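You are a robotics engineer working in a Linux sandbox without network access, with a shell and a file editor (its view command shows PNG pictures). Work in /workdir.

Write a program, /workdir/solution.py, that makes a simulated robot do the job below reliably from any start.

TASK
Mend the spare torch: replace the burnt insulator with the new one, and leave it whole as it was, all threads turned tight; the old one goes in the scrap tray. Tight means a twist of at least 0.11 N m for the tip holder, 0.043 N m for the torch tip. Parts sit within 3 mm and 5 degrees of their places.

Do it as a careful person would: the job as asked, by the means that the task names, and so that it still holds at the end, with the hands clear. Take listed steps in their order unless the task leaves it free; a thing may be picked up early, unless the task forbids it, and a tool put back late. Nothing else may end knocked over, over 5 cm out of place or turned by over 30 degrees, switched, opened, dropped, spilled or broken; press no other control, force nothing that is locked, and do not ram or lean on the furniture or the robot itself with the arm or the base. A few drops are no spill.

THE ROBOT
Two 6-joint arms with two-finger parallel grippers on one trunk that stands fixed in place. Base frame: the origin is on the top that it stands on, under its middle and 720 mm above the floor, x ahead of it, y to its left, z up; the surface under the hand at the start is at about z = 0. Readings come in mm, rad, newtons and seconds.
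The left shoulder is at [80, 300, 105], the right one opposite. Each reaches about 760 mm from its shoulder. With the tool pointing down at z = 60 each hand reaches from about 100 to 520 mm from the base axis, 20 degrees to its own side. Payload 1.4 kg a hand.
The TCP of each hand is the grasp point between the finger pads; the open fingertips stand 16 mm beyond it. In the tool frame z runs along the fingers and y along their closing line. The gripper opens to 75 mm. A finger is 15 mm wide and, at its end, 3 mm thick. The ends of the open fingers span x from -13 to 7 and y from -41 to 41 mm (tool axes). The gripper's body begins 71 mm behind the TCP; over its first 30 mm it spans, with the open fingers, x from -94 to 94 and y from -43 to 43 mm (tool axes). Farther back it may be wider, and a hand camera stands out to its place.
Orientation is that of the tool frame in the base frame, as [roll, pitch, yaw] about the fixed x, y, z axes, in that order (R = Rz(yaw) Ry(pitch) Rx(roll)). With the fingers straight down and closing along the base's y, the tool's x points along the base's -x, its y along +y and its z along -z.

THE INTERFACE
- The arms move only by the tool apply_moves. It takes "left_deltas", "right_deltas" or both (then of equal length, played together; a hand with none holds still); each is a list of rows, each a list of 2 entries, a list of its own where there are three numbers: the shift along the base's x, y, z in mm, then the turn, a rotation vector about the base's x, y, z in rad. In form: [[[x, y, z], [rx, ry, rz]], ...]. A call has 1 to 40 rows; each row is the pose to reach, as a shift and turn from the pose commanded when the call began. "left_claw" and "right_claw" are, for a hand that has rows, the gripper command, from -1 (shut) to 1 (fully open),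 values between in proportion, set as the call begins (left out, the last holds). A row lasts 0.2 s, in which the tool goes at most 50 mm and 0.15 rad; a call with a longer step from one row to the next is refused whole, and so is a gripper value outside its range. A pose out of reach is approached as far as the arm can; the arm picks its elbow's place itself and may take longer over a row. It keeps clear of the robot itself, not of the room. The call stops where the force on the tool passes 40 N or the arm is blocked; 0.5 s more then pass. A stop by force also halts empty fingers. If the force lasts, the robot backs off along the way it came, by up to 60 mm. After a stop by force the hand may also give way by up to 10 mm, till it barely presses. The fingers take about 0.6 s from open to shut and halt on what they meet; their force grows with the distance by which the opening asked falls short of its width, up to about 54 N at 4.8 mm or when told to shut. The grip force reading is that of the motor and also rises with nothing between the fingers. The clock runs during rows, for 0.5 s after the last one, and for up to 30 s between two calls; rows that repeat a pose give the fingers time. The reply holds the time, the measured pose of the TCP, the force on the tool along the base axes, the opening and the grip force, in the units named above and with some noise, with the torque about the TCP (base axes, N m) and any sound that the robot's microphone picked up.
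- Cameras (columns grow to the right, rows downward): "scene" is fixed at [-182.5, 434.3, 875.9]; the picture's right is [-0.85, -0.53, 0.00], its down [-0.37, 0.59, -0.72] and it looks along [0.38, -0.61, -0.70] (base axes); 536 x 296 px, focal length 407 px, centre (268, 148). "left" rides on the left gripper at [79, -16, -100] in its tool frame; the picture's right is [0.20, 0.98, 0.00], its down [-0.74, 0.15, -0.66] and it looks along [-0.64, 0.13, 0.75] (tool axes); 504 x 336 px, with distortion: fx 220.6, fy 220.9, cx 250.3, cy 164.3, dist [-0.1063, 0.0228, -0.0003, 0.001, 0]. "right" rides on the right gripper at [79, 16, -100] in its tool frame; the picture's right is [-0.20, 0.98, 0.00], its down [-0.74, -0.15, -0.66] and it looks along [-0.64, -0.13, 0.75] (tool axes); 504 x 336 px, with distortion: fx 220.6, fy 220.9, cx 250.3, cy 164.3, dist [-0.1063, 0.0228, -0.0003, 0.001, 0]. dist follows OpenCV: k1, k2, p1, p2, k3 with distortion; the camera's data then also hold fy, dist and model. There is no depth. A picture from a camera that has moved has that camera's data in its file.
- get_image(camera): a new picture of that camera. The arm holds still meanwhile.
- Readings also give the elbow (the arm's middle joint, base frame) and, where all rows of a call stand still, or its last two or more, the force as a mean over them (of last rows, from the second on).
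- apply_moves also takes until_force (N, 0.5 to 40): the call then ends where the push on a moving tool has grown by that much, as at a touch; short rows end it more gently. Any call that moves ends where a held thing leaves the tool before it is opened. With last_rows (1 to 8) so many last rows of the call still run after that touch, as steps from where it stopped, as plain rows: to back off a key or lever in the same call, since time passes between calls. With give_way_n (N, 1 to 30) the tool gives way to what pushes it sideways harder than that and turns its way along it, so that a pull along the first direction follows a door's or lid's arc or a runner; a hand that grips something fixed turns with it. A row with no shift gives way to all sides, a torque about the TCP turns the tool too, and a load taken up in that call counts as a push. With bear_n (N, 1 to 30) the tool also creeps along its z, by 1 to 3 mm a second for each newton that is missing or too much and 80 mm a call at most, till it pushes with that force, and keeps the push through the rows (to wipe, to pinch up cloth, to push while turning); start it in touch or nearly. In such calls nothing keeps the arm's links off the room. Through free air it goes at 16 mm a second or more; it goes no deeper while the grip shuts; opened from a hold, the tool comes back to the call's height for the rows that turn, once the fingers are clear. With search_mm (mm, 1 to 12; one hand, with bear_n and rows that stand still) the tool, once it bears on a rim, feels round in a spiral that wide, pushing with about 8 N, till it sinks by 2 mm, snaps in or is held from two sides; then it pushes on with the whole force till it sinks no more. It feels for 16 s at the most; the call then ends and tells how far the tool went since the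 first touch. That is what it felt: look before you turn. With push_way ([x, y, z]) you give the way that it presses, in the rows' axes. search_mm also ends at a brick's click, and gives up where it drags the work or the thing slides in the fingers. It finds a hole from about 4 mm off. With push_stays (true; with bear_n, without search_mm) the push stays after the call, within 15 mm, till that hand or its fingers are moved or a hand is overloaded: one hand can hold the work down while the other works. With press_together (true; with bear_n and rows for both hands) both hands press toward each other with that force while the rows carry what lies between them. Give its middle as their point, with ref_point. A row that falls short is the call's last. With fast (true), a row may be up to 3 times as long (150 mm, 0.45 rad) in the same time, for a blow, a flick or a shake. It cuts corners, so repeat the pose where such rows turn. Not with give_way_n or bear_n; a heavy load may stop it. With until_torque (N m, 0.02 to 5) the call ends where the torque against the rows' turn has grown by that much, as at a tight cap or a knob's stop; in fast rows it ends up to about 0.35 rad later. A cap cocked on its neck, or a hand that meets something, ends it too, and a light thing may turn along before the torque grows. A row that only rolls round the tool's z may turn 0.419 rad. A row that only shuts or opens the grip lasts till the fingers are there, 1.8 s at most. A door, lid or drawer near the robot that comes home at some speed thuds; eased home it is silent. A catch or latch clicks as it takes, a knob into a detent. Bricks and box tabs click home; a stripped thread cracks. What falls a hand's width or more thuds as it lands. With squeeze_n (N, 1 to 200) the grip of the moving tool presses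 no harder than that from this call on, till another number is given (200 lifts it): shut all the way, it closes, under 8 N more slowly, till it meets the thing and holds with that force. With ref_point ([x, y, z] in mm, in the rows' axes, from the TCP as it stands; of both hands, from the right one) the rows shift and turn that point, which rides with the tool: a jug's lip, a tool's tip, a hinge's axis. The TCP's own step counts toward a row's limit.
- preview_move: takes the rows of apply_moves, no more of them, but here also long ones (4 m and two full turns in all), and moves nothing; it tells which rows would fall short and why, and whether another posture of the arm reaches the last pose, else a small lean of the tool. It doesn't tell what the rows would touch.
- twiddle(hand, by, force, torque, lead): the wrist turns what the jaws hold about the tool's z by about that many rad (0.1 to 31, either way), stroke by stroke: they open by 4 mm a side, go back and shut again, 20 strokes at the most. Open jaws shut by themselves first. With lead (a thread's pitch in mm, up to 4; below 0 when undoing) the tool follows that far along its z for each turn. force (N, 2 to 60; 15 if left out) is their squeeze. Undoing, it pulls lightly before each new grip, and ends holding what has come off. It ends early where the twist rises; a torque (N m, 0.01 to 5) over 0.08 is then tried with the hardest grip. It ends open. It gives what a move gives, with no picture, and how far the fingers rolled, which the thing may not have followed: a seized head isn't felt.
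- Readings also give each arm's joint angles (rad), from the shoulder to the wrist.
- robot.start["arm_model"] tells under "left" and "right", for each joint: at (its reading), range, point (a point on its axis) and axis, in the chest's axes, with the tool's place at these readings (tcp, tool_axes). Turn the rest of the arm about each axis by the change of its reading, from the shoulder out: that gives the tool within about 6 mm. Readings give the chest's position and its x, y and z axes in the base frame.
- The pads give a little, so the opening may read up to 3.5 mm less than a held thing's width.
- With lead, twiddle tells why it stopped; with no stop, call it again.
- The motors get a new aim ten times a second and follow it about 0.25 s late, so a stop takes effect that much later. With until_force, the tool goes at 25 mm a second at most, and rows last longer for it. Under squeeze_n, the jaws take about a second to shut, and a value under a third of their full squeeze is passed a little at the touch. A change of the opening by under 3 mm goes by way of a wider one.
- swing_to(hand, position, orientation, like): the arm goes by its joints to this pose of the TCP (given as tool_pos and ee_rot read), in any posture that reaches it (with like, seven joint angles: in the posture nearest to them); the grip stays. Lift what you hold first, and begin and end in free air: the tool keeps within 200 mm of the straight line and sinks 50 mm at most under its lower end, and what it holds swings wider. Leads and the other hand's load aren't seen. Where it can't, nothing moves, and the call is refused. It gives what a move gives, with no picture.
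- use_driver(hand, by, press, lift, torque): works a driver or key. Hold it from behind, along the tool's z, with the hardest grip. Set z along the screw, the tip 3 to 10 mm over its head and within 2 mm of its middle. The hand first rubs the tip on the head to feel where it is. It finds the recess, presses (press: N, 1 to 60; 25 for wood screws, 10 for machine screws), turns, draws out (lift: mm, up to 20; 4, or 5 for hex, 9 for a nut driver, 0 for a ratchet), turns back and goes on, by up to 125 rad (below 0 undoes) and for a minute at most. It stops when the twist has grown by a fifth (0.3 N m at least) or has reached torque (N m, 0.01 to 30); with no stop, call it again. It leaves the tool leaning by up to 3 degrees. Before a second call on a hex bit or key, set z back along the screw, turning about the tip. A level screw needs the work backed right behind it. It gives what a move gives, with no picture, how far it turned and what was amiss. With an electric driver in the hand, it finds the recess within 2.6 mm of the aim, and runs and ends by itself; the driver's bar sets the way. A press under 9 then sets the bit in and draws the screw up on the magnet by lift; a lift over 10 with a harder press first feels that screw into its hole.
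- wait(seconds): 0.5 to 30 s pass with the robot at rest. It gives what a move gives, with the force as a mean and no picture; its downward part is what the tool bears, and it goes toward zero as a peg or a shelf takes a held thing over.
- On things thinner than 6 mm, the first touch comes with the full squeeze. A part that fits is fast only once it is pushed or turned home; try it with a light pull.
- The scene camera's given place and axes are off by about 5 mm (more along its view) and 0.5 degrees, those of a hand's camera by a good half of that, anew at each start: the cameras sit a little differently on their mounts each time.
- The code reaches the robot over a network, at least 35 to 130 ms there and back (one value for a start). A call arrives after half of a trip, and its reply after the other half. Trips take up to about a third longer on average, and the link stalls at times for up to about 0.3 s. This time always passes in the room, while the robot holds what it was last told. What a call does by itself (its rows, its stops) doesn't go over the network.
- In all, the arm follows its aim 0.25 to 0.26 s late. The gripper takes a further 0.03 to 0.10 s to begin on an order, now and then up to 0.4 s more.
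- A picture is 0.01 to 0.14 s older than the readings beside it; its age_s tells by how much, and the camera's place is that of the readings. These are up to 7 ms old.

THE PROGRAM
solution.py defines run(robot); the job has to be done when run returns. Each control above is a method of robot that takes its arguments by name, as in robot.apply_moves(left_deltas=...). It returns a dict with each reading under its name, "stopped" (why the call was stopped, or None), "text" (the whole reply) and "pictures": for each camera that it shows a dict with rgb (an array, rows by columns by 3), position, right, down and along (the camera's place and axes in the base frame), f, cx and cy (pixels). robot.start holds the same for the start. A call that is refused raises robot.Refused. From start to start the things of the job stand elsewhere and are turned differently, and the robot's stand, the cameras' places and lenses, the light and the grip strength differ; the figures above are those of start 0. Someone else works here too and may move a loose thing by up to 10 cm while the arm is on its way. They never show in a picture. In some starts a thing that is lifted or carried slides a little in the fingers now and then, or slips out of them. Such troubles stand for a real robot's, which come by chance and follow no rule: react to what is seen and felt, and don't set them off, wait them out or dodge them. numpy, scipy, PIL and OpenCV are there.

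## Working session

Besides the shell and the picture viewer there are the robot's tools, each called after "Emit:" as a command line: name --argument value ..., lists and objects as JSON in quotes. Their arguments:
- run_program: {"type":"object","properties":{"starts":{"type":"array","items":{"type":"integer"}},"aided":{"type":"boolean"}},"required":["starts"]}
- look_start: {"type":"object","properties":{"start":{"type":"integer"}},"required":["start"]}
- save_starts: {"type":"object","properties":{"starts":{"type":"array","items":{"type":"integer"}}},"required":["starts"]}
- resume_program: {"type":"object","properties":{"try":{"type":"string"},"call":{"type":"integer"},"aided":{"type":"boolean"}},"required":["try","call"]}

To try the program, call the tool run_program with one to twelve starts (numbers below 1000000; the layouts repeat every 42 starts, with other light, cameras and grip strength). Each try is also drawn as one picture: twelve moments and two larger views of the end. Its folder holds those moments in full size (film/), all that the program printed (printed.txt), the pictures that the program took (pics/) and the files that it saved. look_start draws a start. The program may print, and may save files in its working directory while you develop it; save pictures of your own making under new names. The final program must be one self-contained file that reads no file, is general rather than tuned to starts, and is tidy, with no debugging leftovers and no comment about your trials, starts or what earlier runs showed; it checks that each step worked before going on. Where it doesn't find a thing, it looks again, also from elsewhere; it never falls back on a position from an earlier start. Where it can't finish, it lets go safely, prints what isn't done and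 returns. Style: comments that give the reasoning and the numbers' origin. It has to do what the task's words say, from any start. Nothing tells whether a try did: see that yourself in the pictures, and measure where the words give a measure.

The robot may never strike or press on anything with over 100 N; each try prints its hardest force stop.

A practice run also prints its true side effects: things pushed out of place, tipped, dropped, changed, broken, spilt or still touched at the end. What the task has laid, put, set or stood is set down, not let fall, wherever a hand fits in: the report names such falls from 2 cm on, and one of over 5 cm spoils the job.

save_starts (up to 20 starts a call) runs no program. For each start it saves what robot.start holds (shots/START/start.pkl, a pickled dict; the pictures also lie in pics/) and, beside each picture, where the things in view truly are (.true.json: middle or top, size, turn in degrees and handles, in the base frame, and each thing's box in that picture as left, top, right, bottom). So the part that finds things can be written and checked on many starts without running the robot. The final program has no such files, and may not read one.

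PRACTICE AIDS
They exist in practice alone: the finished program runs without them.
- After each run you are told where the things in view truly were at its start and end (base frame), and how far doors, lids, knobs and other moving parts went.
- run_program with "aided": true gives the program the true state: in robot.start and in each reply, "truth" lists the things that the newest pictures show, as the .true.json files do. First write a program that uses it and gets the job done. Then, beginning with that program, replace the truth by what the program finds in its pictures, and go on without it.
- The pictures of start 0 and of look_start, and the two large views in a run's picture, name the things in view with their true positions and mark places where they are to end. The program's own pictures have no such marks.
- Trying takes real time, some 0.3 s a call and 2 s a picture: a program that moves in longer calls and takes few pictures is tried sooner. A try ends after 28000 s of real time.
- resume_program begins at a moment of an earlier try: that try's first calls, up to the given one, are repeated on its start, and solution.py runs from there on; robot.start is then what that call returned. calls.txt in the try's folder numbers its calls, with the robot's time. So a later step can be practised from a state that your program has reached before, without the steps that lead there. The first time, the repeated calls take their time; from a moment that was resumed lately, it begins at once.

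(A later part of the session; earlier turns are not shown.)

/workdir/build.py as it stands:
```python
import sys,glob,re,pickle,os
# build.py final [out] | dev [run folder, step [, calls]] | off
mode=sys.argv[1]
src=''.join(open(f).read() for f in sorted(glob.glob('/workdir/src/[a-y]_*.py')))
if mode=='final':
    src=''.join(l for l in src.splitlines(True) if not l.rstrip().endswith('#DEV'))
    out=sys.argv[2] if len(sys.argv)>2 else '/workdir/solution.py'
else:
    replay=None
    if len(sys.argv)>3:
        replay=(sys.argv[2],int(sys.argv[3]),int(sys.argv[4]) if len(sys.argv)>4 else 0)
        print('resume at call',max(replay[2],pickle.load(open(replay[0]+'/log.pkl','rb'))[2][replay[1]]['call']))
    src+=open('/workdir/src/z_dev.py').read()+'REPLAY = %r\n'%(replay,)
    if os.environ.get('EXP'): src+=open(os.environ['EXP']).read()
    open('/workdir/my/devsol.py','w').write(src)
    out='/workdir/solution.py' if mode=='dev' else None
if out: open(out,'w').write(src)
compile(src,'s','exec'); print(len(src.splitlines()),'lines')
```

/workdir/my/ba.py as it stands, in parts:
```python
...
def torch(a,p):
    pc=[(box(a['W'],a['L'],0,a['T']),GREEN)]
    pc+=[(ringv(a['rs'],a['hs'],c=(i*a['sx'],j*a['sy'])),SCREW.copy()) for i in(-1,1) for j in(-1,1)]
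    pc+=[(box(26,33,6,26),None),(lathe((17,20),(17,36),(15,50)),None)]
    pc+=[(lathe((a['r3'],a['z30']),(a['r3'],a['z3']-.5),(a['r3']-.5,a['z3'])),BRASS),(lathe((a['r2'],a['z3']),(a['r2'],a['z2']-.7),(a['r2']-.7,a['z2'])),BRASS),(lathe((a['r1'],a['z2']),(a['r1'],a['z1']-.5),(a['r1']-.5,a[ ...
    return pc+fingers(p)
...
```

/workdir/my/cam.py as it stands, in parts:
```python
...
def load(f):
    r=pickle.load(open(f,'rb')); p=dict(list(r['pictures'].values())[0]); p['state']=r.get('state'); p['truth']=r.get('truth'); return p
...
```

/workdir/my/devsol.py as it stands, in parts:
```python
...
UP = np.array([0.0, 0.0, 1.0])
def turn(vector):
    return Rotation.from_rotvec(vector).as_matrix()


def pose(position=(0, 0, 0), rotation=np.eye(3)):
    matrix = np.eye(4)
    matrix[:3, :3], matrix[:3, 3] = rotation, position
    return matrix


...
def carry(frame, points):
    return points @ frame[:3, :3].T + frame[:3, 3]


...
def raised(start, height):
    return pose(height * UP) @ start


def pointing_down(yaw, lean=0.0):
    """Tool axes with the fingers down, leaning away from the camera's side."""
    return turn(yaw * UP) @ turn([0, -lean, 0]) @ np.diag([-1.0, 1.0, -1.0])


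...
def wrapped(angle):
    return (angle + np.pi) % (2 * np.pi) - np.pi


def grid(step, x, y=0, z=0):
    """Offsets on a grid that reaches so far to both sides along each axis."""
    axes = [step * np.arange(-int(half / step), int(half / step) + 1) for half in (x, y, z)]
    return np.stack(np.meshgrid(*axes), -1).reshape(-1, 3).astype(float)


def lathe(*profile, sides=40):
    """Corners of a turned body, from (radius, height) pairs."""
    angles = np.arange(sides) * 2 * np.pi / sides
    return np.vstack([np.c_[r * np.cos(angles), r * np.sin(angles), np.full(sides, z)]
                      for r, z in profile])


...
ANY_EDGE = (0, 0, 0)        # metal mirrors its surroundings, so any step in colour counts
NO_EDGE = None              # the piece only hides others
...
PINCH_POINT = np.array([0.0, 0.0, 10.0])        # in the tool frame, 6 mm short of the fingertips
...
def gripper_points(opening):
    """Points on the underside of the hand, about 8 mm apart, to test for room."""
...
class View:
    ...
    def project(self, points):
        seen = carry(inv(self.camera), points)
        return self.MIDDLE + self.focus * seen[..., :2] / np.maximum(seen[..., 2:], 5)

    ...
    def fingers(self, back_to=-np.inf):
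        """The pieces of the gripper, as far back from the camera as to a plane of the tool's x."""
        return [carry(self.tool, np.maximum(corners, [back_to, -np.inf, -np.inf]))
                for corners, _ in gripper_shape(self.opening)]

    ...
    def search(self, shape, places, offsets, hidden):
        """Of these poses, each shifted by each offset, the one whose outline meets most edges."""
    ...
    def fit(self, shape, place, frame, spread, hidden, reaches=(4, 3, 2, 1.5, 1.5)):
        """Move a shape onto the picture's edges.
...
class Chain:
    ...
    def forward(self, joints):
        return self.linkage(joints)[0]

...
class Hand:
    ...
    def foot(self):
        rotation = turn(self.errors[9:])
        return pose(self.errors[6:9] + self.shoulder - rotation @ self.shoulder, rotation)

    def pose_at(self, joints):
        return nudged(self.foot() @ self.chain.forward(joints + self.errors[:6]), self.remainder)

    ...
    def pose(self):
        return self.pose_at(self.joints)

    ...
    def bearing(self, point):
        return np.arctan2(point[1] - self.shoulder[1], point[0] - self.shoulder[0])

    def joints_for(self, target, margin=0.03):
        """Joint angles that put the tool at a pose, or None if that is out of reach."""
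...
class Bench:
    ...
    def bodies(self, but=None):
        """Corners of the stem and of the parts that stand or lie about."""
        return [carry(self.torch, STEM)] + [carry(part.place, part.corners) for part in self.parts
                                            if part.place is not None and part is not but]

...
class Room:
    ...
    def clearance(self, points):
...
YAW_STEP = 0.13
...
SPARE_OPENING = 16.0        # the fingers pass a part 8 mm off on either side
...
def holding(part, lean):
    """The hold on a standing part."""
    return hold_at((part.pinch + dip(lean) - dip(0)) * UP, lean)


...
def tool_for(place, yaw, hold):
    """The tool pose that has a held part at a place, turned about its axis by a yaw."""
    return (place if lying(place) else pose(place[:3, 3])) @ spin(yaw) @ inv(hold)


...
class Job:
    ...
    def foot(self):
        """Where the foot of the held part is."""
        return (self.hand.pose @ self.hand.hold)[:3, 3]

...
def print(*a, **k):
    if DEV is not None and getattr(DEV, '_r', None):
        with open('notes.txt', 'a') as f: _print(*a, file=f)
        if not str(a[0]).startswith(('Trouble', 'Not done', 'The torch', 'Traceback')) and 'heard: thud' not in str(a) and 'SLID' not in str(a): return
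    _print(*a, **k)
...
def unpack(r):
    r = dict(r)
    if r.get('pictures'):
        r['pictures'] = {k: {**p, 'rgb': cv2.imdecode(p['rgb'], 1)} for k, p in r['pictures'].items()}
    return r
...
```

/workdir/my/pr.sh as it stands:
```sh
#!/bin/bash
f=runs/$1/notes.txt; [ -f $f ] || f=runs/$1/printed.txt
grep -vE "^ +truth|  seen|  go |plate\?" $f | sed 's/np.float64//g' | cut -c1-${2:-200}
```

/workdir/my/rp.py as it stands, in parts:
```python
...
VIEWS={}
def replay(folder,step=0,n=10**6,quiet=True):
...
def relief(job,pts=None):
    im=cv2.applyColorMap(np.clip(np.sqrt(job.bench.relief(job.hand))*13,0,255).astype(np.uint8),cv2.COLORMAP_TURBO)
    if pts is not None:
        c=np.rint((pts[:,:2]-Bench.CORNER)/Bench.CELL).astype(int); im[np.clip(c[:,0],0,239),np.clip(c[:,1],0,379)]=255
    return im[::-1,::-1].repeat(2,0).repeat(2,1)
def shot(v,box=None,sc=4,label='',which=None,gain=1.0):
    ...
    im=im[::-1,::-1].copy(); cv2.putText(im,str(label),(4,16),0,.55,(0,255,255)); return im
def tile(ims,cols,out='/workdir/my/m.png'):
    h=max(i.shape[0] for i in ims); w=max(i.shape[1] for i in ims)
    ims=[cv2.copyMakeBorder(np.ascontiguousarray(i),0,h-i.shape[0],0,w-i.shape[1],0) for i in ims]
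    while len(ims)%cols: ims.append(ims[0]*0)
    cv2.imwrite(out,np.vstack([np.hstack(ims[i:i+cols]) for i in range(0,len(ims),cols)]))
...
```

```bash
cd /workdir && python build.py off && cat > my/t60.py <<'E'
import sys; sys.path.insert(0,'my')
from rp import *
job=replay('runs/033_start60',6,186)
p=job.diffuser; print(p.place[:3,3], job.hand.side, job.hands[0].foot()[:3,3], job.hands[0].shoulder)
h=job.hands[0]
print('rel shoulder', (inv(h.foot())@p.place)[:3,3]-h.shoulder)
room=job.room(h,p,p.place); pts=gripper_points(p.width+SPARE_OPENING)
for lean in np.arange(-0.8,0.75,0.2):
    hold=holding(p,lean); s='';b=h.bearing(p.place[:3,3])
    for yaw in b+YAW_STEP*np.arange(-17,18):
        low=tool_for(p.place,yaw,hold)
        c=min(room.clearance(carry(raised(low,z),pts)) for z in (0,15,30))
        j=all(h.joints_for(raised(low,z),0.05) is not None for z in (0,30))
        s+=('%x'%c if j else ('.' if not c else '-'))
    print(round(lean,1),s)
cv2.imwrite('my/m.png',relief(job,carry(p.place,p.corners)))
E
python my/t60.py; my/pr.sh 033_start60 | sed -n '/STEP 6/,$p' | head -30
```

```text
1912 lines
[ 177.95 -321.03    0.  ] right [14.98 10.01 -5.52] [  60. -300.    0.]
rel shoulder [102.42 -31.36  -1.58]
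-0.8 0000006ffffff9930000000000000000000
-0.6 00000006366999930000000000000000000
-0.4 00000000000000000000000000000000000
-0.2 00000000000000000000000000000000000
-0.0 00000000000000000000000000000000000
0.2 .0000000000000000000000000000000...
0.4 ...000000000000000000000000000.....
0.6 ......000000000000000000000........
[ 161] STEP 6 fitting the gas diffuser cpu 21.30
[ 161] plan gas diffuser ('right', (15.0), 'lean', (0.0), 'swing', (0.0))
[ 161] TAKE gas diffuser
[ 162] travel [  27.19 -340.28   58.  ] clear 9 at 128.00 128.00 27
[ 164]   match gas diffuser  [  42.19 -337.28   11.99] 0.00 96
Trouble in fitting the gas diffuser: the gas diffuser is not where it was.
[ 167] FIND gas diffuser
[ 168]   match gas diffuser  [ 291.44 -187.55    9.  ] 0.24 70
[ 168]   match gas diffuser lying [ 270.75 -197.     10.5 ] 0.36 58
[ 168] travel [ -21.5  -319.21  160.  ] clear 15 at 120.00 160.00 5
[ 183]   match gas diffuser  [-19.03 -33.79  35.  ] 0.28 58
[ 183]   match gas diffuser lying [-19.66 -32.36  36.5 ] 0.48 42
[ 183]   match gas diffuser  [-271.22   86.91    9.  ] 0.25 72
[ 183]   match gas diffuser lying [-273.82   86.82   10.5 ] 0.25 53
[ 183]   match gas diffuser  [  -5.5  -127.78    9.  ] 0.21 72
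[ 183]   match gas diffuser lying [ -12.51 -129.46   10.5 ] 0.50 60
[ 183]   match gas diffuser  [   6.78 -149.46    9.  ] 0.30 57
[ 183]   match gas diffuser lying [ -13.49 -130.07   10.5 ] 0.29 49
[ 183]   match gas diffuser  [-256.69  103.7     9.  ] 0.24 85
[ 183]   match gas diffuser lying [-256.74  101.63   10.5 ] 0.43 70
[ 183]   match gas diffuser  [ 263.57 -280.16    9.  ] 0.61 38
[ 183]   match gas diffuser lying [ 256.01 -278.9    10.5 ] 0.70 33
[ 183]   match gas diffuser  [-17.38 -32.83  35.  ] 0.28 69
[ 183]   match gas diffuser lying [-17.95 -32.96  36.5 ] 0.45 44
[ 183]   match gas diffuser  [  -5.06 -127.58    9.  ] 0.27 70
[ 183]   match gas diffuser lying [ -11.97 -129.37   10.5 ] 0.55 58
[ 183]   match gas diffuser  [ 251.59 -256.15    9.  ] 0.47 40
[ 183]   match gas diffuser lying [ 248.77 -256.45   10.5 ] 0.69 35
[ 183]   match gas diffuser  [ 230.12 -269.95    9.  ] 0.09 44
[ 183]   match gas diffuser lying [ 216.44 -292.14   10.5 ] 0.20 49
```

```bash
cd /workdir && sed -i 's/np.arange(-0.8,0.75,0.2)/np.arange(-0.6,0.05,0.05)/' my/t60.py && cat >> my/t60.py <<'E'
low=tool_for(p.place,b,holding(p,-.4)); j=h.joints_for(low); print('read pinch',carry(h.chain.forward(j),PINCH_POINT), 'job',carry(low,PINCH_POINT), h.errors)
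E
python my/t60.py
```

```text
[ 177.95 -321.03    0.  ] right [14.98 10.01 -5.52] [  60. -300.    0.]
rel shoulder [102.42 -31.36  -1.58]
-0.6 00000006366999930000000000000000000
-0.5 00000003300369930000000000000000000
-0.5 00000003000000330000000000000000000
-0.4 00000000000000000000000000000000000
-0.4 00000000000000000000000000000000000
-0.3 00000000000000000000000000000000000
-0.3 00000000000000000000000000000000000
-0.2 00000000000000000000000000000000000
-0.2 00000000000000000000000000000000000
-0.1 00000000000000000000000000000000000
-0.1 00000000000000000000000000000000000
-0.0 00000000000000000000000000000000000
0.0 00000000000000000000000000000000000
read pinch [ 173.02 -334.35    6.82] job [ 177.95 -321.03   12.86] [ 0.    0.    0.01  0.04 -0.   -0.   15.47 10.15 -0.55 -0.01 -0.02  0.  ]
```

```bash
cd /workdir && my/pr.sh 033_start60 | sed -n '/STEP 6/,$p' | sed -n 30,70p; ls runs/033_start60 runs/033_start60/film | head -40
```

```text
[ 183]   match gas diffuser lying [ 216.44 -292.14   10.5 ] 0.20 49
[ 183]   match gas diffuser  [ -10.09 -132.4     9.  ] 0.25 64
[ 183]   match gas diffuser lying [ -11.88 -133.14   10.5 ] 0.56 48
[ 183]   match gas diffuser  [ -38.46 -278.97    9.  ] 1.00 55
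[ 183]   match gas diffuser lying [ -37.38 -278.15   10.5 ] 0.54 41
[ 183]   match gas diffuser  [ -39.39 -276.18    9.  ] 0.97 72
[ 183]   match gas diffuser lying [ -38.83 -277.72   10.5 ] 0.50 46
[ 183]   match gas diffuser  [  -5.39 -127.69    9.  ] 0.17 93
[ 183]   match gas diffuser lying [  10.08 -151.04   10.5 ] 0.55 67
[ 183]   match gas diffuser  [-12.47 -38.64  35.  ] 0.28 74
[ 183]   match gas diffuser lying [  8.51 -35.98  36.5 ] 0.24 101
[ 183]   match gas diffuser  [ 255.16 -263.78    9.  ] 0.68 25
[ 183]   match gas diffuser lying [ 253.8  -266.65   10.5 ] 0.43 30
[ 184] travel [ -38.46 -278.97   91.  ] clear 9 at 190.02 116.00 25
[ 185]   STOPPED ["right hand out of reach, approached as far as the arm can: row 32 (row 32: the arm would meet the robot's body; short by 5.0 mm and 0.0 rad)"]
[ 186]   match gas diffuser  [ -40.57 -279.22    9.  ] 0.93 97
[ 186]   match gas diffuser lying [ -38.35 -278.53   10.5 ] 0.43 68
[ 186]   match gas diffuser  [   8.26 -135.02    9.  ] 0.18 116
[ 186]   match gas diffuser lying [ -14.36 -132.21   10.5 ] 0.40 124
[ 186]   match gas diffuser  [-119.64 -302.86    9.  ] 0.07 83
[ 186]   match gas diffuser lying [-119.27 -305.67   10.5 ] 0.04 69
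[ 186] plan gas diffuser None
[ 186] plan gas diffuser None
[ 186] plan tip holder ('right', (15.0), 'lean', (-0.0), 'swing', (0.0))
[ 186] TAKE tip holder
[ 187] travel [  42.75 -228.68   76.71] clear 9 at 116.71 116.71 7
[ 189]   match tip holder  [  42.16 -226.8    25.71] 0.73 103
[ 192]   lowered [-0.93 -0.9  -1.82] [1.2, 0.9, 11.9] [-0.18, -0.07, 0.02]
[ 192]   floor 2.71 -> 2.88
[ 197]   match tip holder  [  41.91 -227.62   25.88] 0.64 145
[ 197]   off by [-1.06  0.25  0.85 -0.04  0.36  0.05]
[ 199]   shut 18.70 40.30
[ 201]   held tip holder [-2.28  1.73 -0.01] 0.65 103 | slid [-3.46  3.81  1.11] 0.74 106 opening 18.70
[ 201] park tip holder [ 264. -273.] 15.00 False
[ 201] SET DOWN tip holder
[ 201] travel [  44.95 -231.26   59.66] clear 9 at 123.29 123.29 2
[ 203]   held tip holder [-2.25  1.72 -0.01] 0.73 103 | slid [-3.23  3.72  1.43] 0.74 107 opening 18.70
[ 204]   lowered [ 0.19 -0.01  0.23] [0.5, 0.1, 11.3] [-0.04, 0.0, 0.0]
[ 208]   match tip holder  [  44.35 -229.34   25.23] 0.77 102
[ 208] plan gas diffuser None
[ 208] plan gas diffuser None
runs/033_start60:
calls.txt
film
film.png
log.pkl
notes.txt
pics
printed.txt
solution.py

runs/033_start60/film:
00_0s.png
01_54s.png
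02_94s.png
03_178s.png
04_292s.png
05_420s.png
06_647s.png
07_845s.png
08_1042s.png
09_1284s.png
10_1501s.png
11_1807s.png
```

```bash
cd /workdir && my/pr.sh 033_start124 | sed -n '/STEP 0/,/STEP 1 /p;/STEP 5/,/STEP 6/p' | head -120
```

```text
[   0] STEP 0 finding the things cpu 0.86
[   6] mount [  77.83   16.55 -100.78] 1.00 115
[  20] tray? [ 66.57 130.88  -1.82] 0.84 73
[  20]   match new insulator  [632.65 -14.7    6.  ] 0.62 16
[  20]   match new insulator  [ 26.82 207.13   6.  ] 0.00 0
[  20]   match new insulator  [608.95 233.58   6.  ] 0.00 0
[  20] travel [  -1.08 -103.85  160.  ] clear 15 at 189.74 160.00 4
[  33]   match new insulator  [ 73.48 131.45  10.  ] 0.00 0
[  33]   match new insulator  [607.1    2.84   6.  ] 0.50 16
[  33]   match new insulator  [562.91  54.83   6.  ] 0.41 22
[  33]   match new insulator  [-97.84 147.93   6.  ] 0.00 0
[  33] travel [  -6.9  -101.44  160.  ] clear 15 at 188.87 160.00 5
[  38] mount [  80.38  -15.73 -100.59] 0.77 114
[  52]   match new insulator  [-90.01 140.41   6.  ] 0.80 75
[  52] STEP 1 taking the nozzle off cpu 10.62
[ 201] STEP 5 fitting the new insulator cpu 22.22
[ 201] plan new insulator ('left', (-14.0), 'lean', (0.6), 'swing', (0.26))
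[ 201] TAKE new insulator
[ 201] travel [  -6.9  -101.44  160.  ] clear 15 at 127.51 160.00 13
[ 204] travel [ 70.78  96.9  140.  ] clear 15 at 189.83 140.00 36
[ 207] travel [-21.55  33.7  140.  ] clear 9 at 220.16 220.16 25
Trouble in fitting the new insulator: the left hand has no free way to [31. 87. 58.].
[ 213] travel [ -6.9  218.95 160.  ] clear 12 at 140.57 160.00 21
[ 228] plan new insulator None
[ 228] plan new insulator None
Trouble in fitting the new insulator: neither hand has a way to move the new insulator.
[ 230] travel [ -0.06 221.8  160.  ] clear 15 at 189.61 160.00 3
[ 245] plan new insulator None
[ 245] plan new insulator ('left', (-18.2), 'lean', (0.7), 'swing', (0.26))
[ 245] TAKE new insulator
[ 246] travel [-90.83 146.8   58.  ] clear 9 at 189.08 158.00 14
[ 248]   match new insulator  [-93.76 142.75   6.  ] 0.92 113
[ 251]   lowered [2.22 2.45 2.93] [-1.6, 10.9, 18.4] [0.2, -0.21, 0.26]
[ 251]   floor 0.00 -> 4.93
[ 254]   match new insulator  [-95.73 150.27  10.93] 0.67 104
[ 254]   off by [-2.81  7.17 -0.15  0.05 -0.05  0.03]
[ 256]   match new insulator  [-96.87 151.02  10.93] 0.78 96
[ 256]   off by [-1.66  1.43  0.01  0.43  0.01  0.03]
[ 260]   match new insulator  [-96.13 148.82  10.93] 0.89 92
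[ 260]   off by [ 0.65 -2.49  0.89 -0.1   0.23  0.06]
[ 264]   match new insulator  [-95.81 148.89  10.93] 0.89 95
[ 264]   off by [-0.09 -0.22 -0.24  0.07  0.22 -0.19]
[ 266]   shut 19.50 21.70
[ 268]   held new insulator [-0.45  0.33 -0.13] 0.89 72 | slid [-2.01  6.54 13.65] 0.72 61 opening 19.50
[ 268] park new insulator [216. -84.] 1.83 False
[ 268] SET DOWN new insulator
[ 268] travel [ 93.71 -18.56  58.09] clear 9 at 127.60 127.60 29
[ 271]   held new insulator [-0.34 -0.1  -0.55] 0.72 72 | slid [-2.23  7.61 13.07] 0.65 62 opening 19.50
[ 272]   lowered [ 2.23 -2.4   0.36] [-1.6, -0.2, 3.7] [0.04, 0.05, -0.02]
[ 276]   match new insulator  [ 97.28 -27.53   8.49] 0.68 111
[ 276] plan new insulator ('right', (6.6), 'lean', (0.1), 'swing', (0.39))
[ 276] TAKE new insulator
[ 276] travel [ -3.93 220.13 160.  ] clear 15 at 127.90 160.00 18
[ 280] travel [ 97.03 -28.5   58.  ] clear 9 at 188.00 188.00 26
[ 283]   match new insulator  [ 91.56 -31.13   8.49] 0.82 91
[ 286]   match new insulator  [ 87.06 -26.63   8.49] 0.00 25
[ 286]   off by [ 0.1  -0.15  0.81 -0.37 -0.34 -0.04]
[ 288]   shut 19.80 21.60
[ 290]   held new insulator [-0.97  1.19  0.2 ] 0.46 89 | slid [-4.73  6.06 -1.23] 0.92 91 opening 19.80
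[ 290]   SLID
[ 290] PUT ON new insulator
[ 290] travel [ -1.31  -5.17 136.73] clear 9 at 125.24 136.73 7
[ 292]   held new insulator [ 0.12 -0.51 -0.03] 0.48 91 | slid [  0.26  -2.47 -10.62] 0.47 94 opening 19.80
[ 295]   held new insulator [ 0.17 -0.53  0.08] 0.46 91 | slid [ 0.73 -0.18  6.66] 0.41 88 opening 19.80
[ 295]   off by [-0.65 -0.25 -0.77  0.02 -0.18  0.09]
[ 298]   held new insulator [ 0.19 -0.46 -0.11] 0.51 91 | slid [  0.84  -3.41 -10.88] 0.48 92 opening 19.80
[ 298]   off by [-0.71 -0.27 -1.99 -0.67  0.05 -0.01]
[ 299]   lowered [0.   0.03 2.12] [0.3, 0.6, 8.3] [0.07, -0.01, 0.06]
[ 301]   lowered [ 1.26  1.25 -4.27] [0.2, 0.9, 0.2] [-0.02, 0.01, -0.02]
[ 302]   lowered [ 0.8   1.99 -1.7 ] [-0.7, 1.8, 6.9] [-0.11, -0.03, -0.01]
[ 306]   on torch new insulator [ 0.31 -0.22 62.82] 0.76 103
[ 306] STEP 6 fitting the gas diffuser cpu 63.14
```

```bash
cd /workdir && cat > my/t124.py <<'E'
import sys; sys.path.insert(0,'my')
from rp import *
job=replay('runs/033_start124',5,int(sys.argv[1]))
p=job.new; print(p.place[:3,3], job.bench.torch[:3,3])
for h in job.hands:
  print(h.side,'foot',h.foot()[:3,3],'rel trunk', (inv(h.foot())@p.place)[:3,3])
  room=job.room(h,p,p.place); pts=gripper_points(p.width+SPARE_OPENING)
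  for lean in np.arange(-0.4,1.05,0.1):
    hold=holding(p,lean); s='';b=h.bearing(p.place[:3,3])
    for yaw in b+YAW_STEP*np.arange(-17,18):
        low=tool_for(p.place,yaw,hold)
        c=min(room.clearance(carry(raised(low,z),pts)) for z in (0,15,30))
        j=all(h.joints_for(raised(low,z),0.05) is not None for z in (0,30))
        s+=('%x'%c if j else ('.' if not c else '-'))
    print('%4.1f'%lean,s)
cv2.imwrite('my/m.png',relief(job,carry(p.place,p.corners)))
E
python my/t124.py 228; grep -m3 truth runs/033_start124/notes.txt; grep "new insulator" runs/033_start124/notes.txt | grep -m1 truth
```

```text
[31.44 81.66  0.  ] [121.45 -58.75   0.  ]
right foot [ 6.01  0.01 -4.51] rel trunk [21.63 82.7   5.16]
-0.4 ...................................
-0.3 ...................................
-0.2 ...................................
-0.1 ...................................
-0.0 ...................................
 0.1 ...................................
 0.2 ...................................
 0.3 ...................................
 0.4 ...................................
 0.5 ...................................
 0.6 ...................................
 0.7 ...................................
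 0.8 .................................-.
 0.9 .................................-.
 1.0 .................................-.
left foot [16.84  4.3  -2.71] rel trunk [11.52 77.91  1.51]
-0.4 00000000000000000000000000000000000
-0.3 00000000000000000000000000000000000
-0.2 0000000000000000000000000000000000.
-0.1 0000000000000000000000000000000000.
-0.0 000000000000000000000000000000000..
 0.1 000000000000000000000000000000000..
 0.2 .0000000000000000000000000000000...
 0.3 ..000000000000000000000000000000...
 0.4 ..00000000000000000000000000000....
 0.5 ...000000000000000000000000000.....
 0.6 ....0000000000000000000000000......
 0.7 ....0000000000000000000000000......
 0.8 .....00000000000000000000000.......
 0.9 ......000000000000000000000........
 1.0 .......0000000......000000.........
         truth new insulator [15.0, 91.0, 6.0]; torch nozzle [115.0, -55.0, 94.0]; scrap tray [176.0, 75.0, 14.0]
         truth new insulator [15.0, 91.0, 6.0]; torch nozzle [115.0, -55.0, 94.0]; scrap tray [176.0, 75.0, 14.0]
         truth new insulator [15.0, 91.0, 6.0]; torch nozzle [115.0, -55.0, 94.0]; scrap tray [176.0, 75.0, 14.0]
         truth new insulator [15.0, 91.0, 6.0]; torch nozzle [115.0, -55.0, 94.0]; scrap tray [176.0, 75.0, 14.0]
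```

View /workdir/runs/033_start124/film.png

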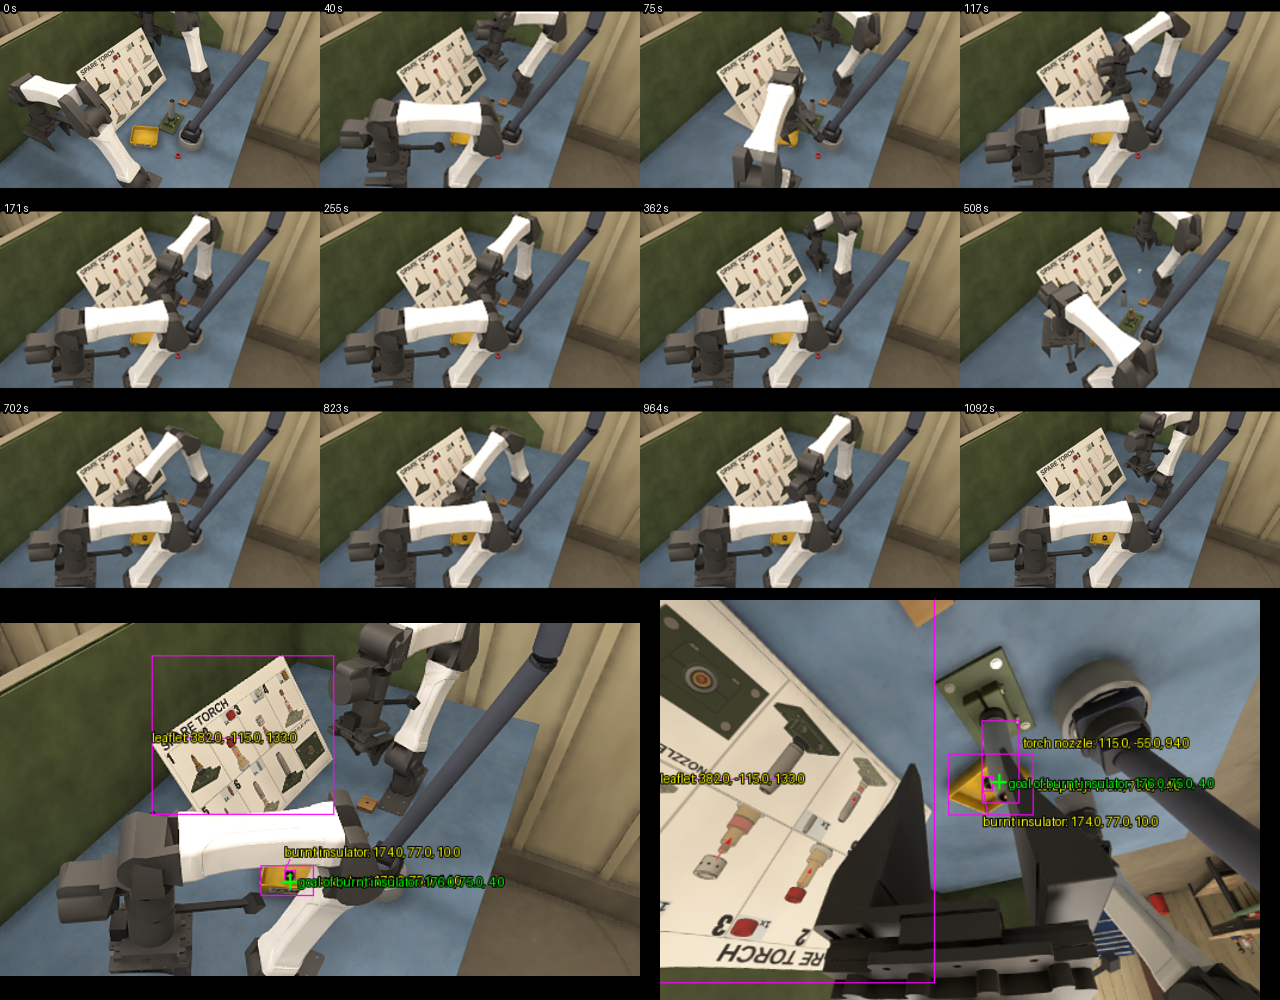

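```bash
cd /workdir && cat > my/tbase.py <<'E'
import sys,glob; sys.path.insert(0,'my')
from rp import *
for run in sorted(glob.glob('runs/03[13]_*'))+sorted(glob.glob('runs/028_*')):
    start,log,st=pickle.load(open(run+'/log.pkl','rb'))
    class R: pass
    R.start=unpack(start); job=Job(R)
    k=max(i for i in st if i<=6); s=st[k]
    T={}
    for _,_,r in [(0,0,start)]+log[:st[1]['call']]:
        for t in r.get('truth',[]) or []:
            if 'centre' in t: T[t['name']]=np.array(t['centre'])
    tj=s['bench']['torch'][:3,3]; tt=T['torch nozzle']*[1,1,0]
    a=s['bench']['tray'][:2,3]-tj[:2]; b=T['scrap tray'][:2]-tt[:2]
    yaw=wrapped(np.arctan2(a[1],a[0])-np.arctan2(b[1],b[0]))
    trunk=tj-turn(yaw*UP)@tt
    out=f'{run[5:]:14s} yaw {yaw:5.2f} trunk {trunk[:2].round()} off {(tj-tt)[:2].round()}'
    for h,d in zip(job.hands,s['hands']):
        h.__dict__.update(d)
        if not h.sightings: continue
        m=np.mean([seen[:3,3]-h.chain.forward(j)[:3,3] for j,seen,_ in h.sightings.values()],0)
        j=h.joints_for(pose(h.shoulder+[60,h.inward*190,40],pointing_down(h.inward*1.2)))
        loc=h.pose_at(j)[:3,3]-h.chain.forward(j)[:3,3]
        out+=f' | {h.side[0]} foot {(h.foot()[:2,3]-trunk[:2]).round()} mean {(m-trunk)[:2].round()} loc {(loc-trunk)[:2].round()}'
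    print(out)
E
python my/tbase.py
```

```text
031_start106   yaw -0.02 trunk [-6. -4.] off [-6. -7.] | r foot [-9.  0.] mean [-5.  6.] loc [-5.  6.] | l foot [-7.  6.] mean [ -6. -10.] loc [-8. -5.]
031_start124   yaw -0.03 trunk [ 8. -0.] off [ 7. -4.] | r foot [-3. -0.] mean [-8.  1.] loc [-7.  0.] | l foot [11. -6.] mean [14. -1.] loc [18. -1.]
031_start46    yaw  0.03 trunk [12. -3.] off [14.  2.] | r foot [20.  2.] mean [  9. -10.] loc [ 15. -15.]
031_start57    yaw  0.02 trunk [-2. -5.] off [-0. -2.] | r foot [3. 1.] mean [2. 3.] loc [2. 1.]
031_start60    yaw -0.00 trunk [ 4. 14.] off [ 3. 13.] | r foot [11. -2.] mean [  4. -11.] loc [  6. -12.] | l foot [-18.  -5.] mean [ -8. -15.] loc [-15. -24.]
031_start91    yaw -0.02 trunk [17.  5.] off [15.  1.] | r foot [14. -0.] mean [ -1. -13.] loc [  6. -15.]
033_start106   yaw -0.03 trunk [-6. -2.] off [-7. -6.] | r foot [-9. -1.] mean [-4.  4.] loc [-5.  5.] | l foot [-13.   6.] mean [ -7. -13.] loc [ -8. -12.]
033_start124   yaw -0.03 trunk [ 8. -0.] off [ 6. -4.] | r foot [-2.  1.] mean [-8.  1.] loc [-7.  1.] | l foot [9. 4.] mean [14.  3.] loc [16.  6.]
033_start46    yaw  0.02 trunk [12. -2.] off [14.  2.] | r foot [20.  1.] mean [  8. -10.] loc [ 17. -16.]
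033_start60    yaw  0.00 trunk [ 3. 12.] off [ 4. 13.] | r foot [11. -3.] mean [ 4. -9.] loc [  7. -12.]
033_start91    yaw -0.02 trunk [17.  5.] off [14.  1.] | r foot [14.  1.] mean [  0. -12.] loc [  7. -14.]
033_start92    yaw  0.03 trunk [ -5. -14.] off [-2. -9.] | r foot [-1. -3.] mean [-2.  8.] loc [-6.  4.]
028_start46    yaw  0.02 trunk [12. -3.] off [14.  2.] | r foot [21.  4.] mean [ 10. -11.] loc [ 16. -17.]
028_start48    yaw -0.06 trunk [20. -1.] off [ 16. -13.] | r foot [ 7. -3.] mean [ -7. -13.] loc [-7. -9.]
028_start50    yaw  0.02 trunk [ -4. -13.] off [ -2. -10.] | r foot [-4. -5.] mean [-3.  6.] loc [-6.  4.]
028_start51    yaw -0.03 trunk [12. 19.] off [12. 14.] | r foot [12. -2.] mean [  4. -16.] loc [  4. -16.] | l foot [-14.   2.] mean [ -3. -13.] loc [ -3. -14.]
```

```bash
cd /workdir && cat my/dump.py; cat > my/ttrunk.py <<'E'
import sys,glob; sys.path.insert(0,'my')
from rp import *
SH=[(lathe((55,0),(55,45)),ANY_EDGE),(lathe((36,45),(36,100)),NO_EDGE)]
ims=[]
for run in sys.argv[1:]:
    job=replay('runs/'+run,0,10**6 if 0 else pickle.load(open('runs/'+run+'/log.pkl','rb'))[2][1]['call'])
    start,log,st=pickle.load(open('runs/'+run+'/log.pkl','rb'))
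    T={}
    for _,_,r in [(0,0,start)]+log[:st[1]['call']]:
        for t in r.get('truth',[]) or []:
            if 'centre' in t: T[t['name']]=np.array(t['centre'])
    tj=job.bench.torch[:3,3]; tt=T['torch nozzle']*[1,1,0]
    a=job.bench.tray[:2,3]-tj[:2]; b=T['scrap tray'][:2]-tt[:2]
    yaw=wrapped(np.arctan2(a[1],a[0])-np.arctan2(b[1],b[0]))
    trunk=tj-turn(yaw*UP)@tt
    for k,v in sorted(VIEWS.items()):
        uv=v.project(np.array([0,0,20.]))
        if not(0<uv[0]<600 and 0<uv[1]<400) or carry(inv(v.camera),np.zeros(3))[2]<30: continue
        hid=v.fingers()+job.bench.bodies(); v.drawn=[]
        rough=v.search(SH,[pose()],grid(2,30,30),hid)
        f=v.fit(SH,rough,rough,[3,3,0,0,0,0],hid)
        print(run,k,v.anchored,(f.pose[:2,3]-trunk[:2]).round(1),round(f.share,2),f.count)
        if f.count>50 and len(ims)<12: ims.append(shot(v,(0,0,600,400),1,f'{run} {k}'))
tile(ims,3)
E
python my/ttrunk.py 033_start124 033_start106 033_start60 033_start91 033_start46 033_start92
```

```text
"""dump.py run... : replay a run with its own code; keep the state at each picture"""
import sys,importlib.util,io,contextlib,pickle,copy,os
for run in sys.argv[1:]:
    spec=importlib.util.spec_from_file_location('m',f'/workdir/runs/{run}/solution.py'); m=importlib.util.module_from_spec(spec); sys.modules['m']=m; spec.loader.exec_module(m)
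    out=[]; obs=m.Job.observe
    def o(job,carve=True):
        v=obs(job,carve); h=job.hand; b=job.bench
        if b.torch is not None:
            out.append(copy.deepcopy(dict(call=len(m.DEV.log),side=h.side,tool=v.tool,mount=v.mount,opening=v.opening,anchored=v.anchored,torch=b.torch,tray=b.tray,
              places={p.name:p.place for p in b.parts},held=h.part and h.part.name,hold=h.hold,first_hold=h.first_hold)))
        return v
    m.Job.observe=o
    step=min(pickle.load(open(f'/workdir/runs/{run}/log.pkl','rb'))[2])
    with contextlib.redirect_stdout(io.StringIO()): m.run(None,(f'runs/{run}',step,10**6))
    pickle.dump(out,open(f'/workdir/runs/{run}/views.pkl','wb')); print(run,len(out))
033_start124 18 True [-2.8  6.4] 0.66 87
033_start124 20 True [4.1 7.6] 0.39 152
033_start124 25 True [-4.1  4.7] 0.81 79
033_start124 27 True [3.4 7.8] 0.63 106
033_start124 33 True [4.3 7.2] 0.43 125
033_start124 50 False [ -2.7 -15.7] 0.64 107
033_start124 52 False [  6.4 -15.2] 0.47 146
033_start106 18 True [-3.6  6.7] 0.69 81
033_start106 20 True [3.  8.1] 0.39 154
033_start60 18 True [-4.   4.5] 0.61 92
033_start60 20 True [2.6 5. ] 0.43 149
033_start91 18 True [-3.8  5.2] 0.55 112
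033_start91 20 True [2.4 5.1] 0.49 127
033_start46 18 True [13.8 24.6] 0.24 165
033_start46 20 True [0.4 1.3] 0.5 127
033_start92 18 True [-5.7  0.8] 0.71 79
033_start92 20 True [-21.4  38.4] 0.4 158
```

View /workdir/my/m.png

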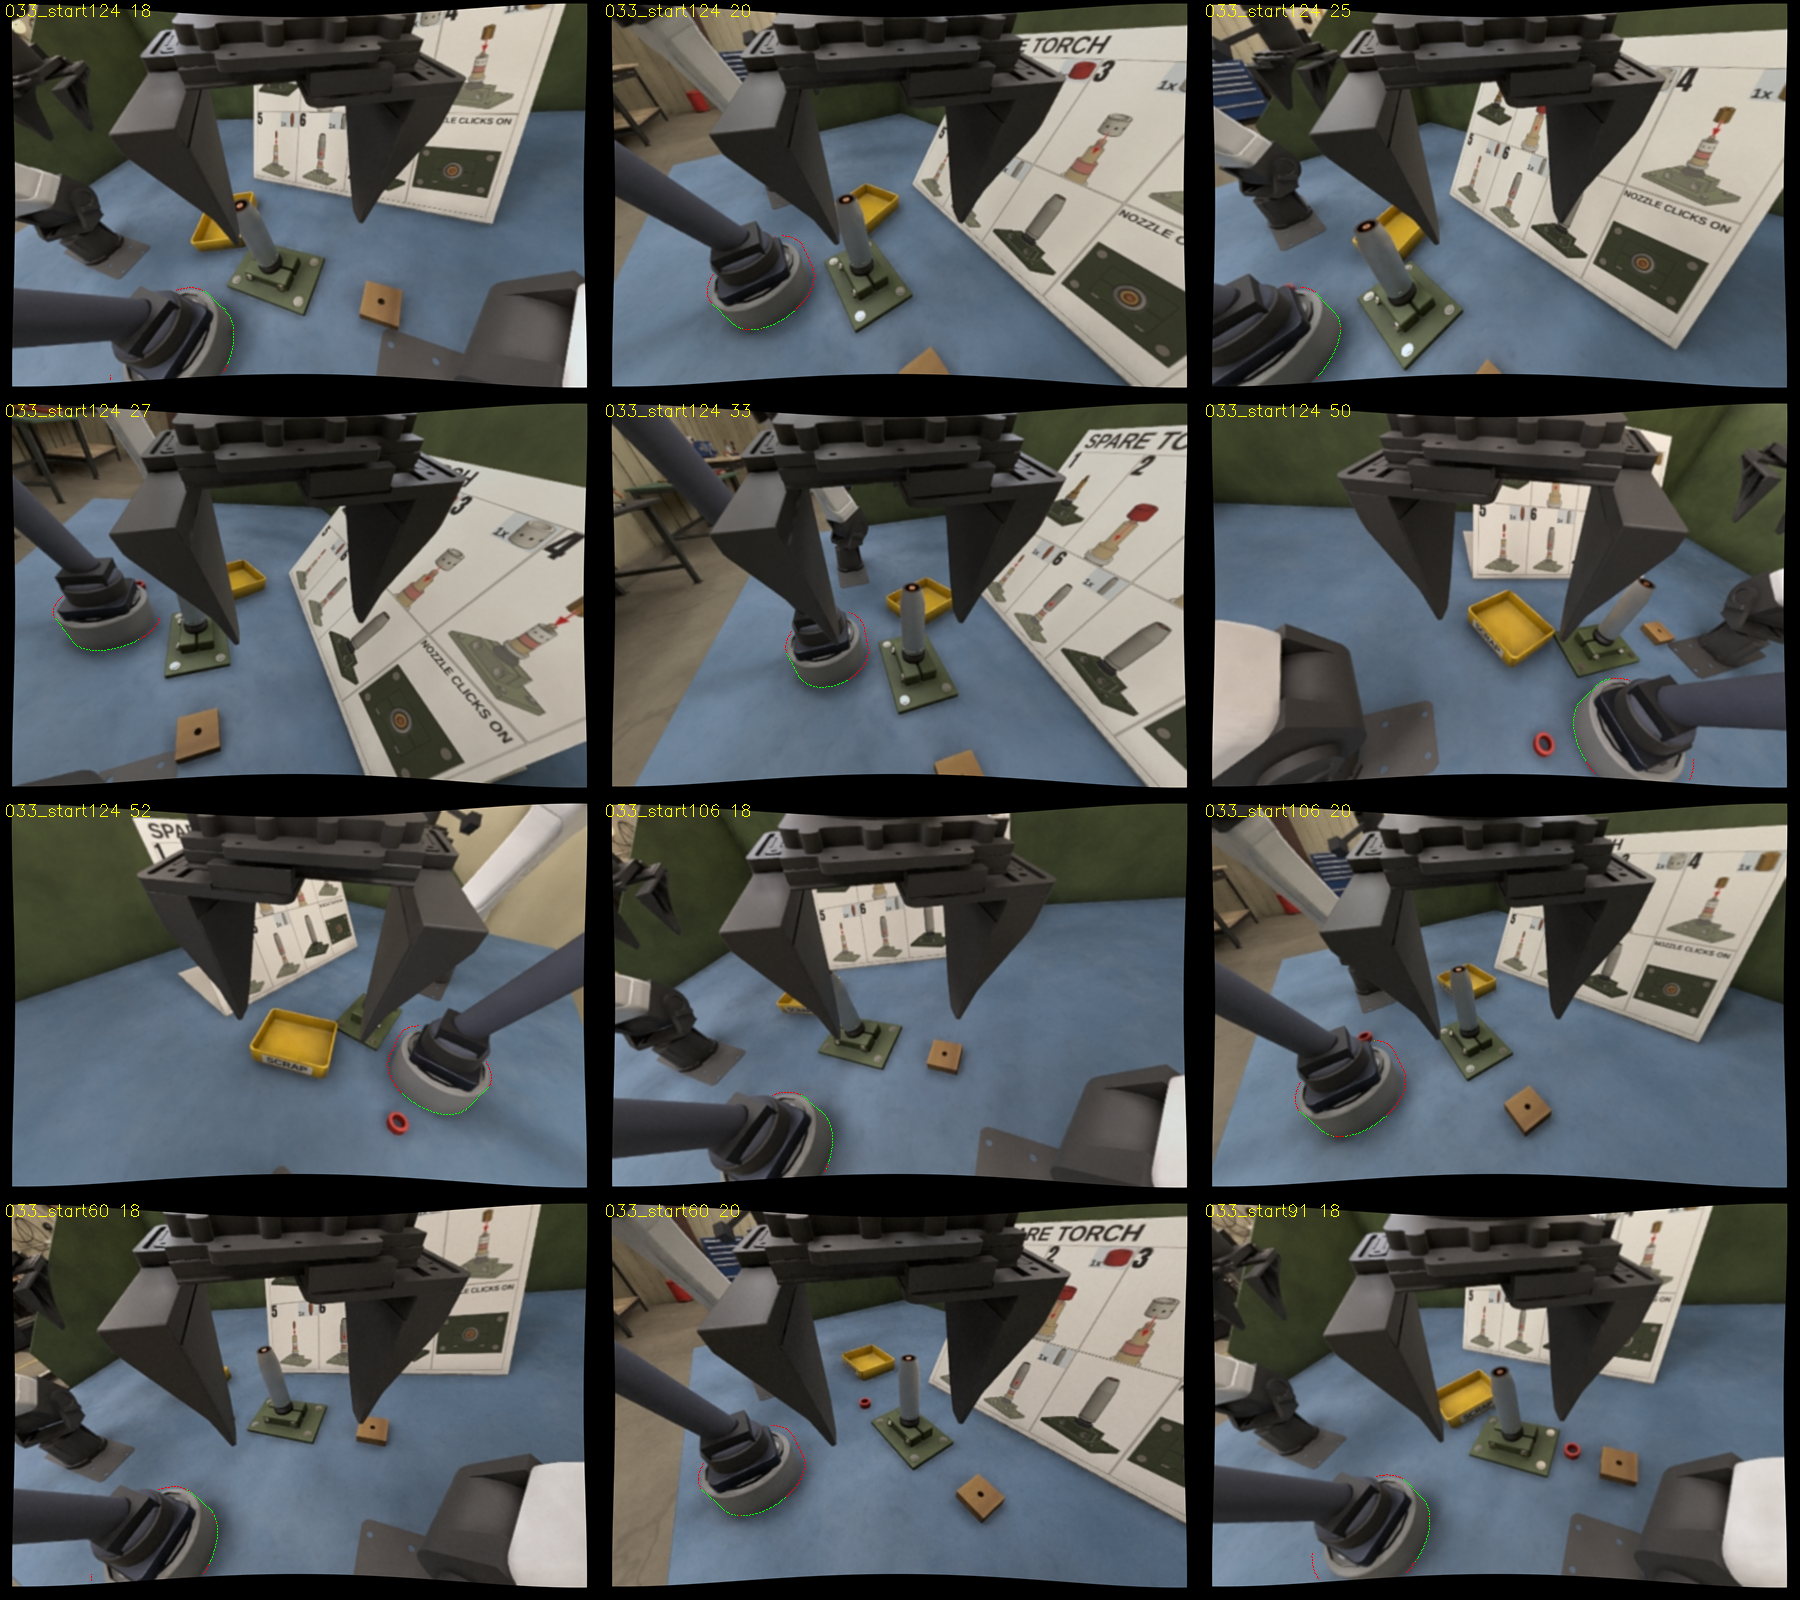

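```bash
cd /workdir && cat > my/ttrunk.py <<'E'
import sys,glob; sys.path.insert(0,'my')
from rp import *
V=[]
for run in sys.argv[1:]:
    job=replay('runs/'+run,0,pickle.load(open('runs/'+run+'/log.pkl','rb'))[2][1]['call'])
    start,log,st=pickle.load(open('runs/'+run+'/log.pkl','rb'))
    T={}
    for _,_,r in [(0,0,start)]+log[:st[1]['call']]:
        for t in r.get('truth',[]) or []:
            if 'centre' in t: T[t['name']]=np.array(t['centre'])
    tj=job.bench.torch[:3,3]; tt=T['torch nozzle']*[1,1,0]
    a=job.bench.tray[:2,3]-tj[:2]; b=T['scrap tray'][:2]-tt[:2]
    yaw=wrapped(np.arctan2(a[1],a[0])-np.arctan2(b[1],b[0]))
    trunk=tj-turn(yaw*UP)@tt
    for k,v in sorted(VIEWS.items()):
        uv=v.project(np.array([0,0,20.]))
        if not(0<uv[0]<600 and 0<uv[1]<400) or carry(inv(v.camera),np.zeros(3))[2]<30: continue
        V.append((run,k,v,v.fingers()+job.bench.bodies(),trunk))
def f(r,h,v,hid):
    SH=[(lathe((r,0),(r,h)),(-0.7,0,0.7)),(lathe((40,h),(36,100)),NO_EDGE)]
    rough=v.search(SH,[pose()],grid(2,30,30),hid)
    return v.fit(SH,rough,rough,[3,3,0,0,0,0],hid)
best=(0,)
for r in (48,50,52):
    for h in (32,36,40,44):
        s=np.mean([f(r,h,v,hid).share for _,_,v,hid,_ in V]); print(r,h,round(s,2)); best=max(best,(s,r,h))
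for run,k,v,hid,trunk in V:
    F=f(*best[1:],v,hid); print(run,k,v.anchored,(F.pose[:2,3]-trunk[:2]).round(1),round(F.share,2),F.count)
E
python my/ttrunk.py 033_start124 033_start106 033_start60 033_start91 033_start46 033_start92
```

```text
48 32 0.65
48 36 0.64
48 40 0.65
48 44 0.71
50 32 0.77
50 36 0.77
50 40 0.82
50 44 0.93
52 32 0.72
52 36 0.77
52 40 0.83
52 44 0.75
033_start124 18 True [1.3 2.5] 0.94 79
033_start124 20 True [1.  2.5] 0.97 134
033_start124 25 True [1.1 2.3] 0.95 78
033_start124 27 True [1.  2.5] 0.95 97
033_start124 33 True [1.1 2.4] 1.0 110
033_start124 50 False [  1.6 -11.5] 0.83 103
033_start124 52 False [  3.2 -10.3] 0.73 128
033_start106 18 True [0.5 3.2] 0.96 74
033_start106 20 True [0.1 3. ] 0.86 138
033_start60 18 True [0.2 0.6] 1.0 83
033_start60 20 True [-0.5  0.1] 0.98 131
033_start91 18 True [-0.2  0.6] 0.98 108
033_start91 20 True [-0.7  0.1] 1.0 124
033_start46 18 True [-2.3 -3.1] 0.92 107
033_start46 20 True [-2.9 -3.5] 0.92 122
033_start92 18 True [-1.  -2.1] 0.97 72
033_start92 20 True [-3.  -2.8] 0.94 145
```

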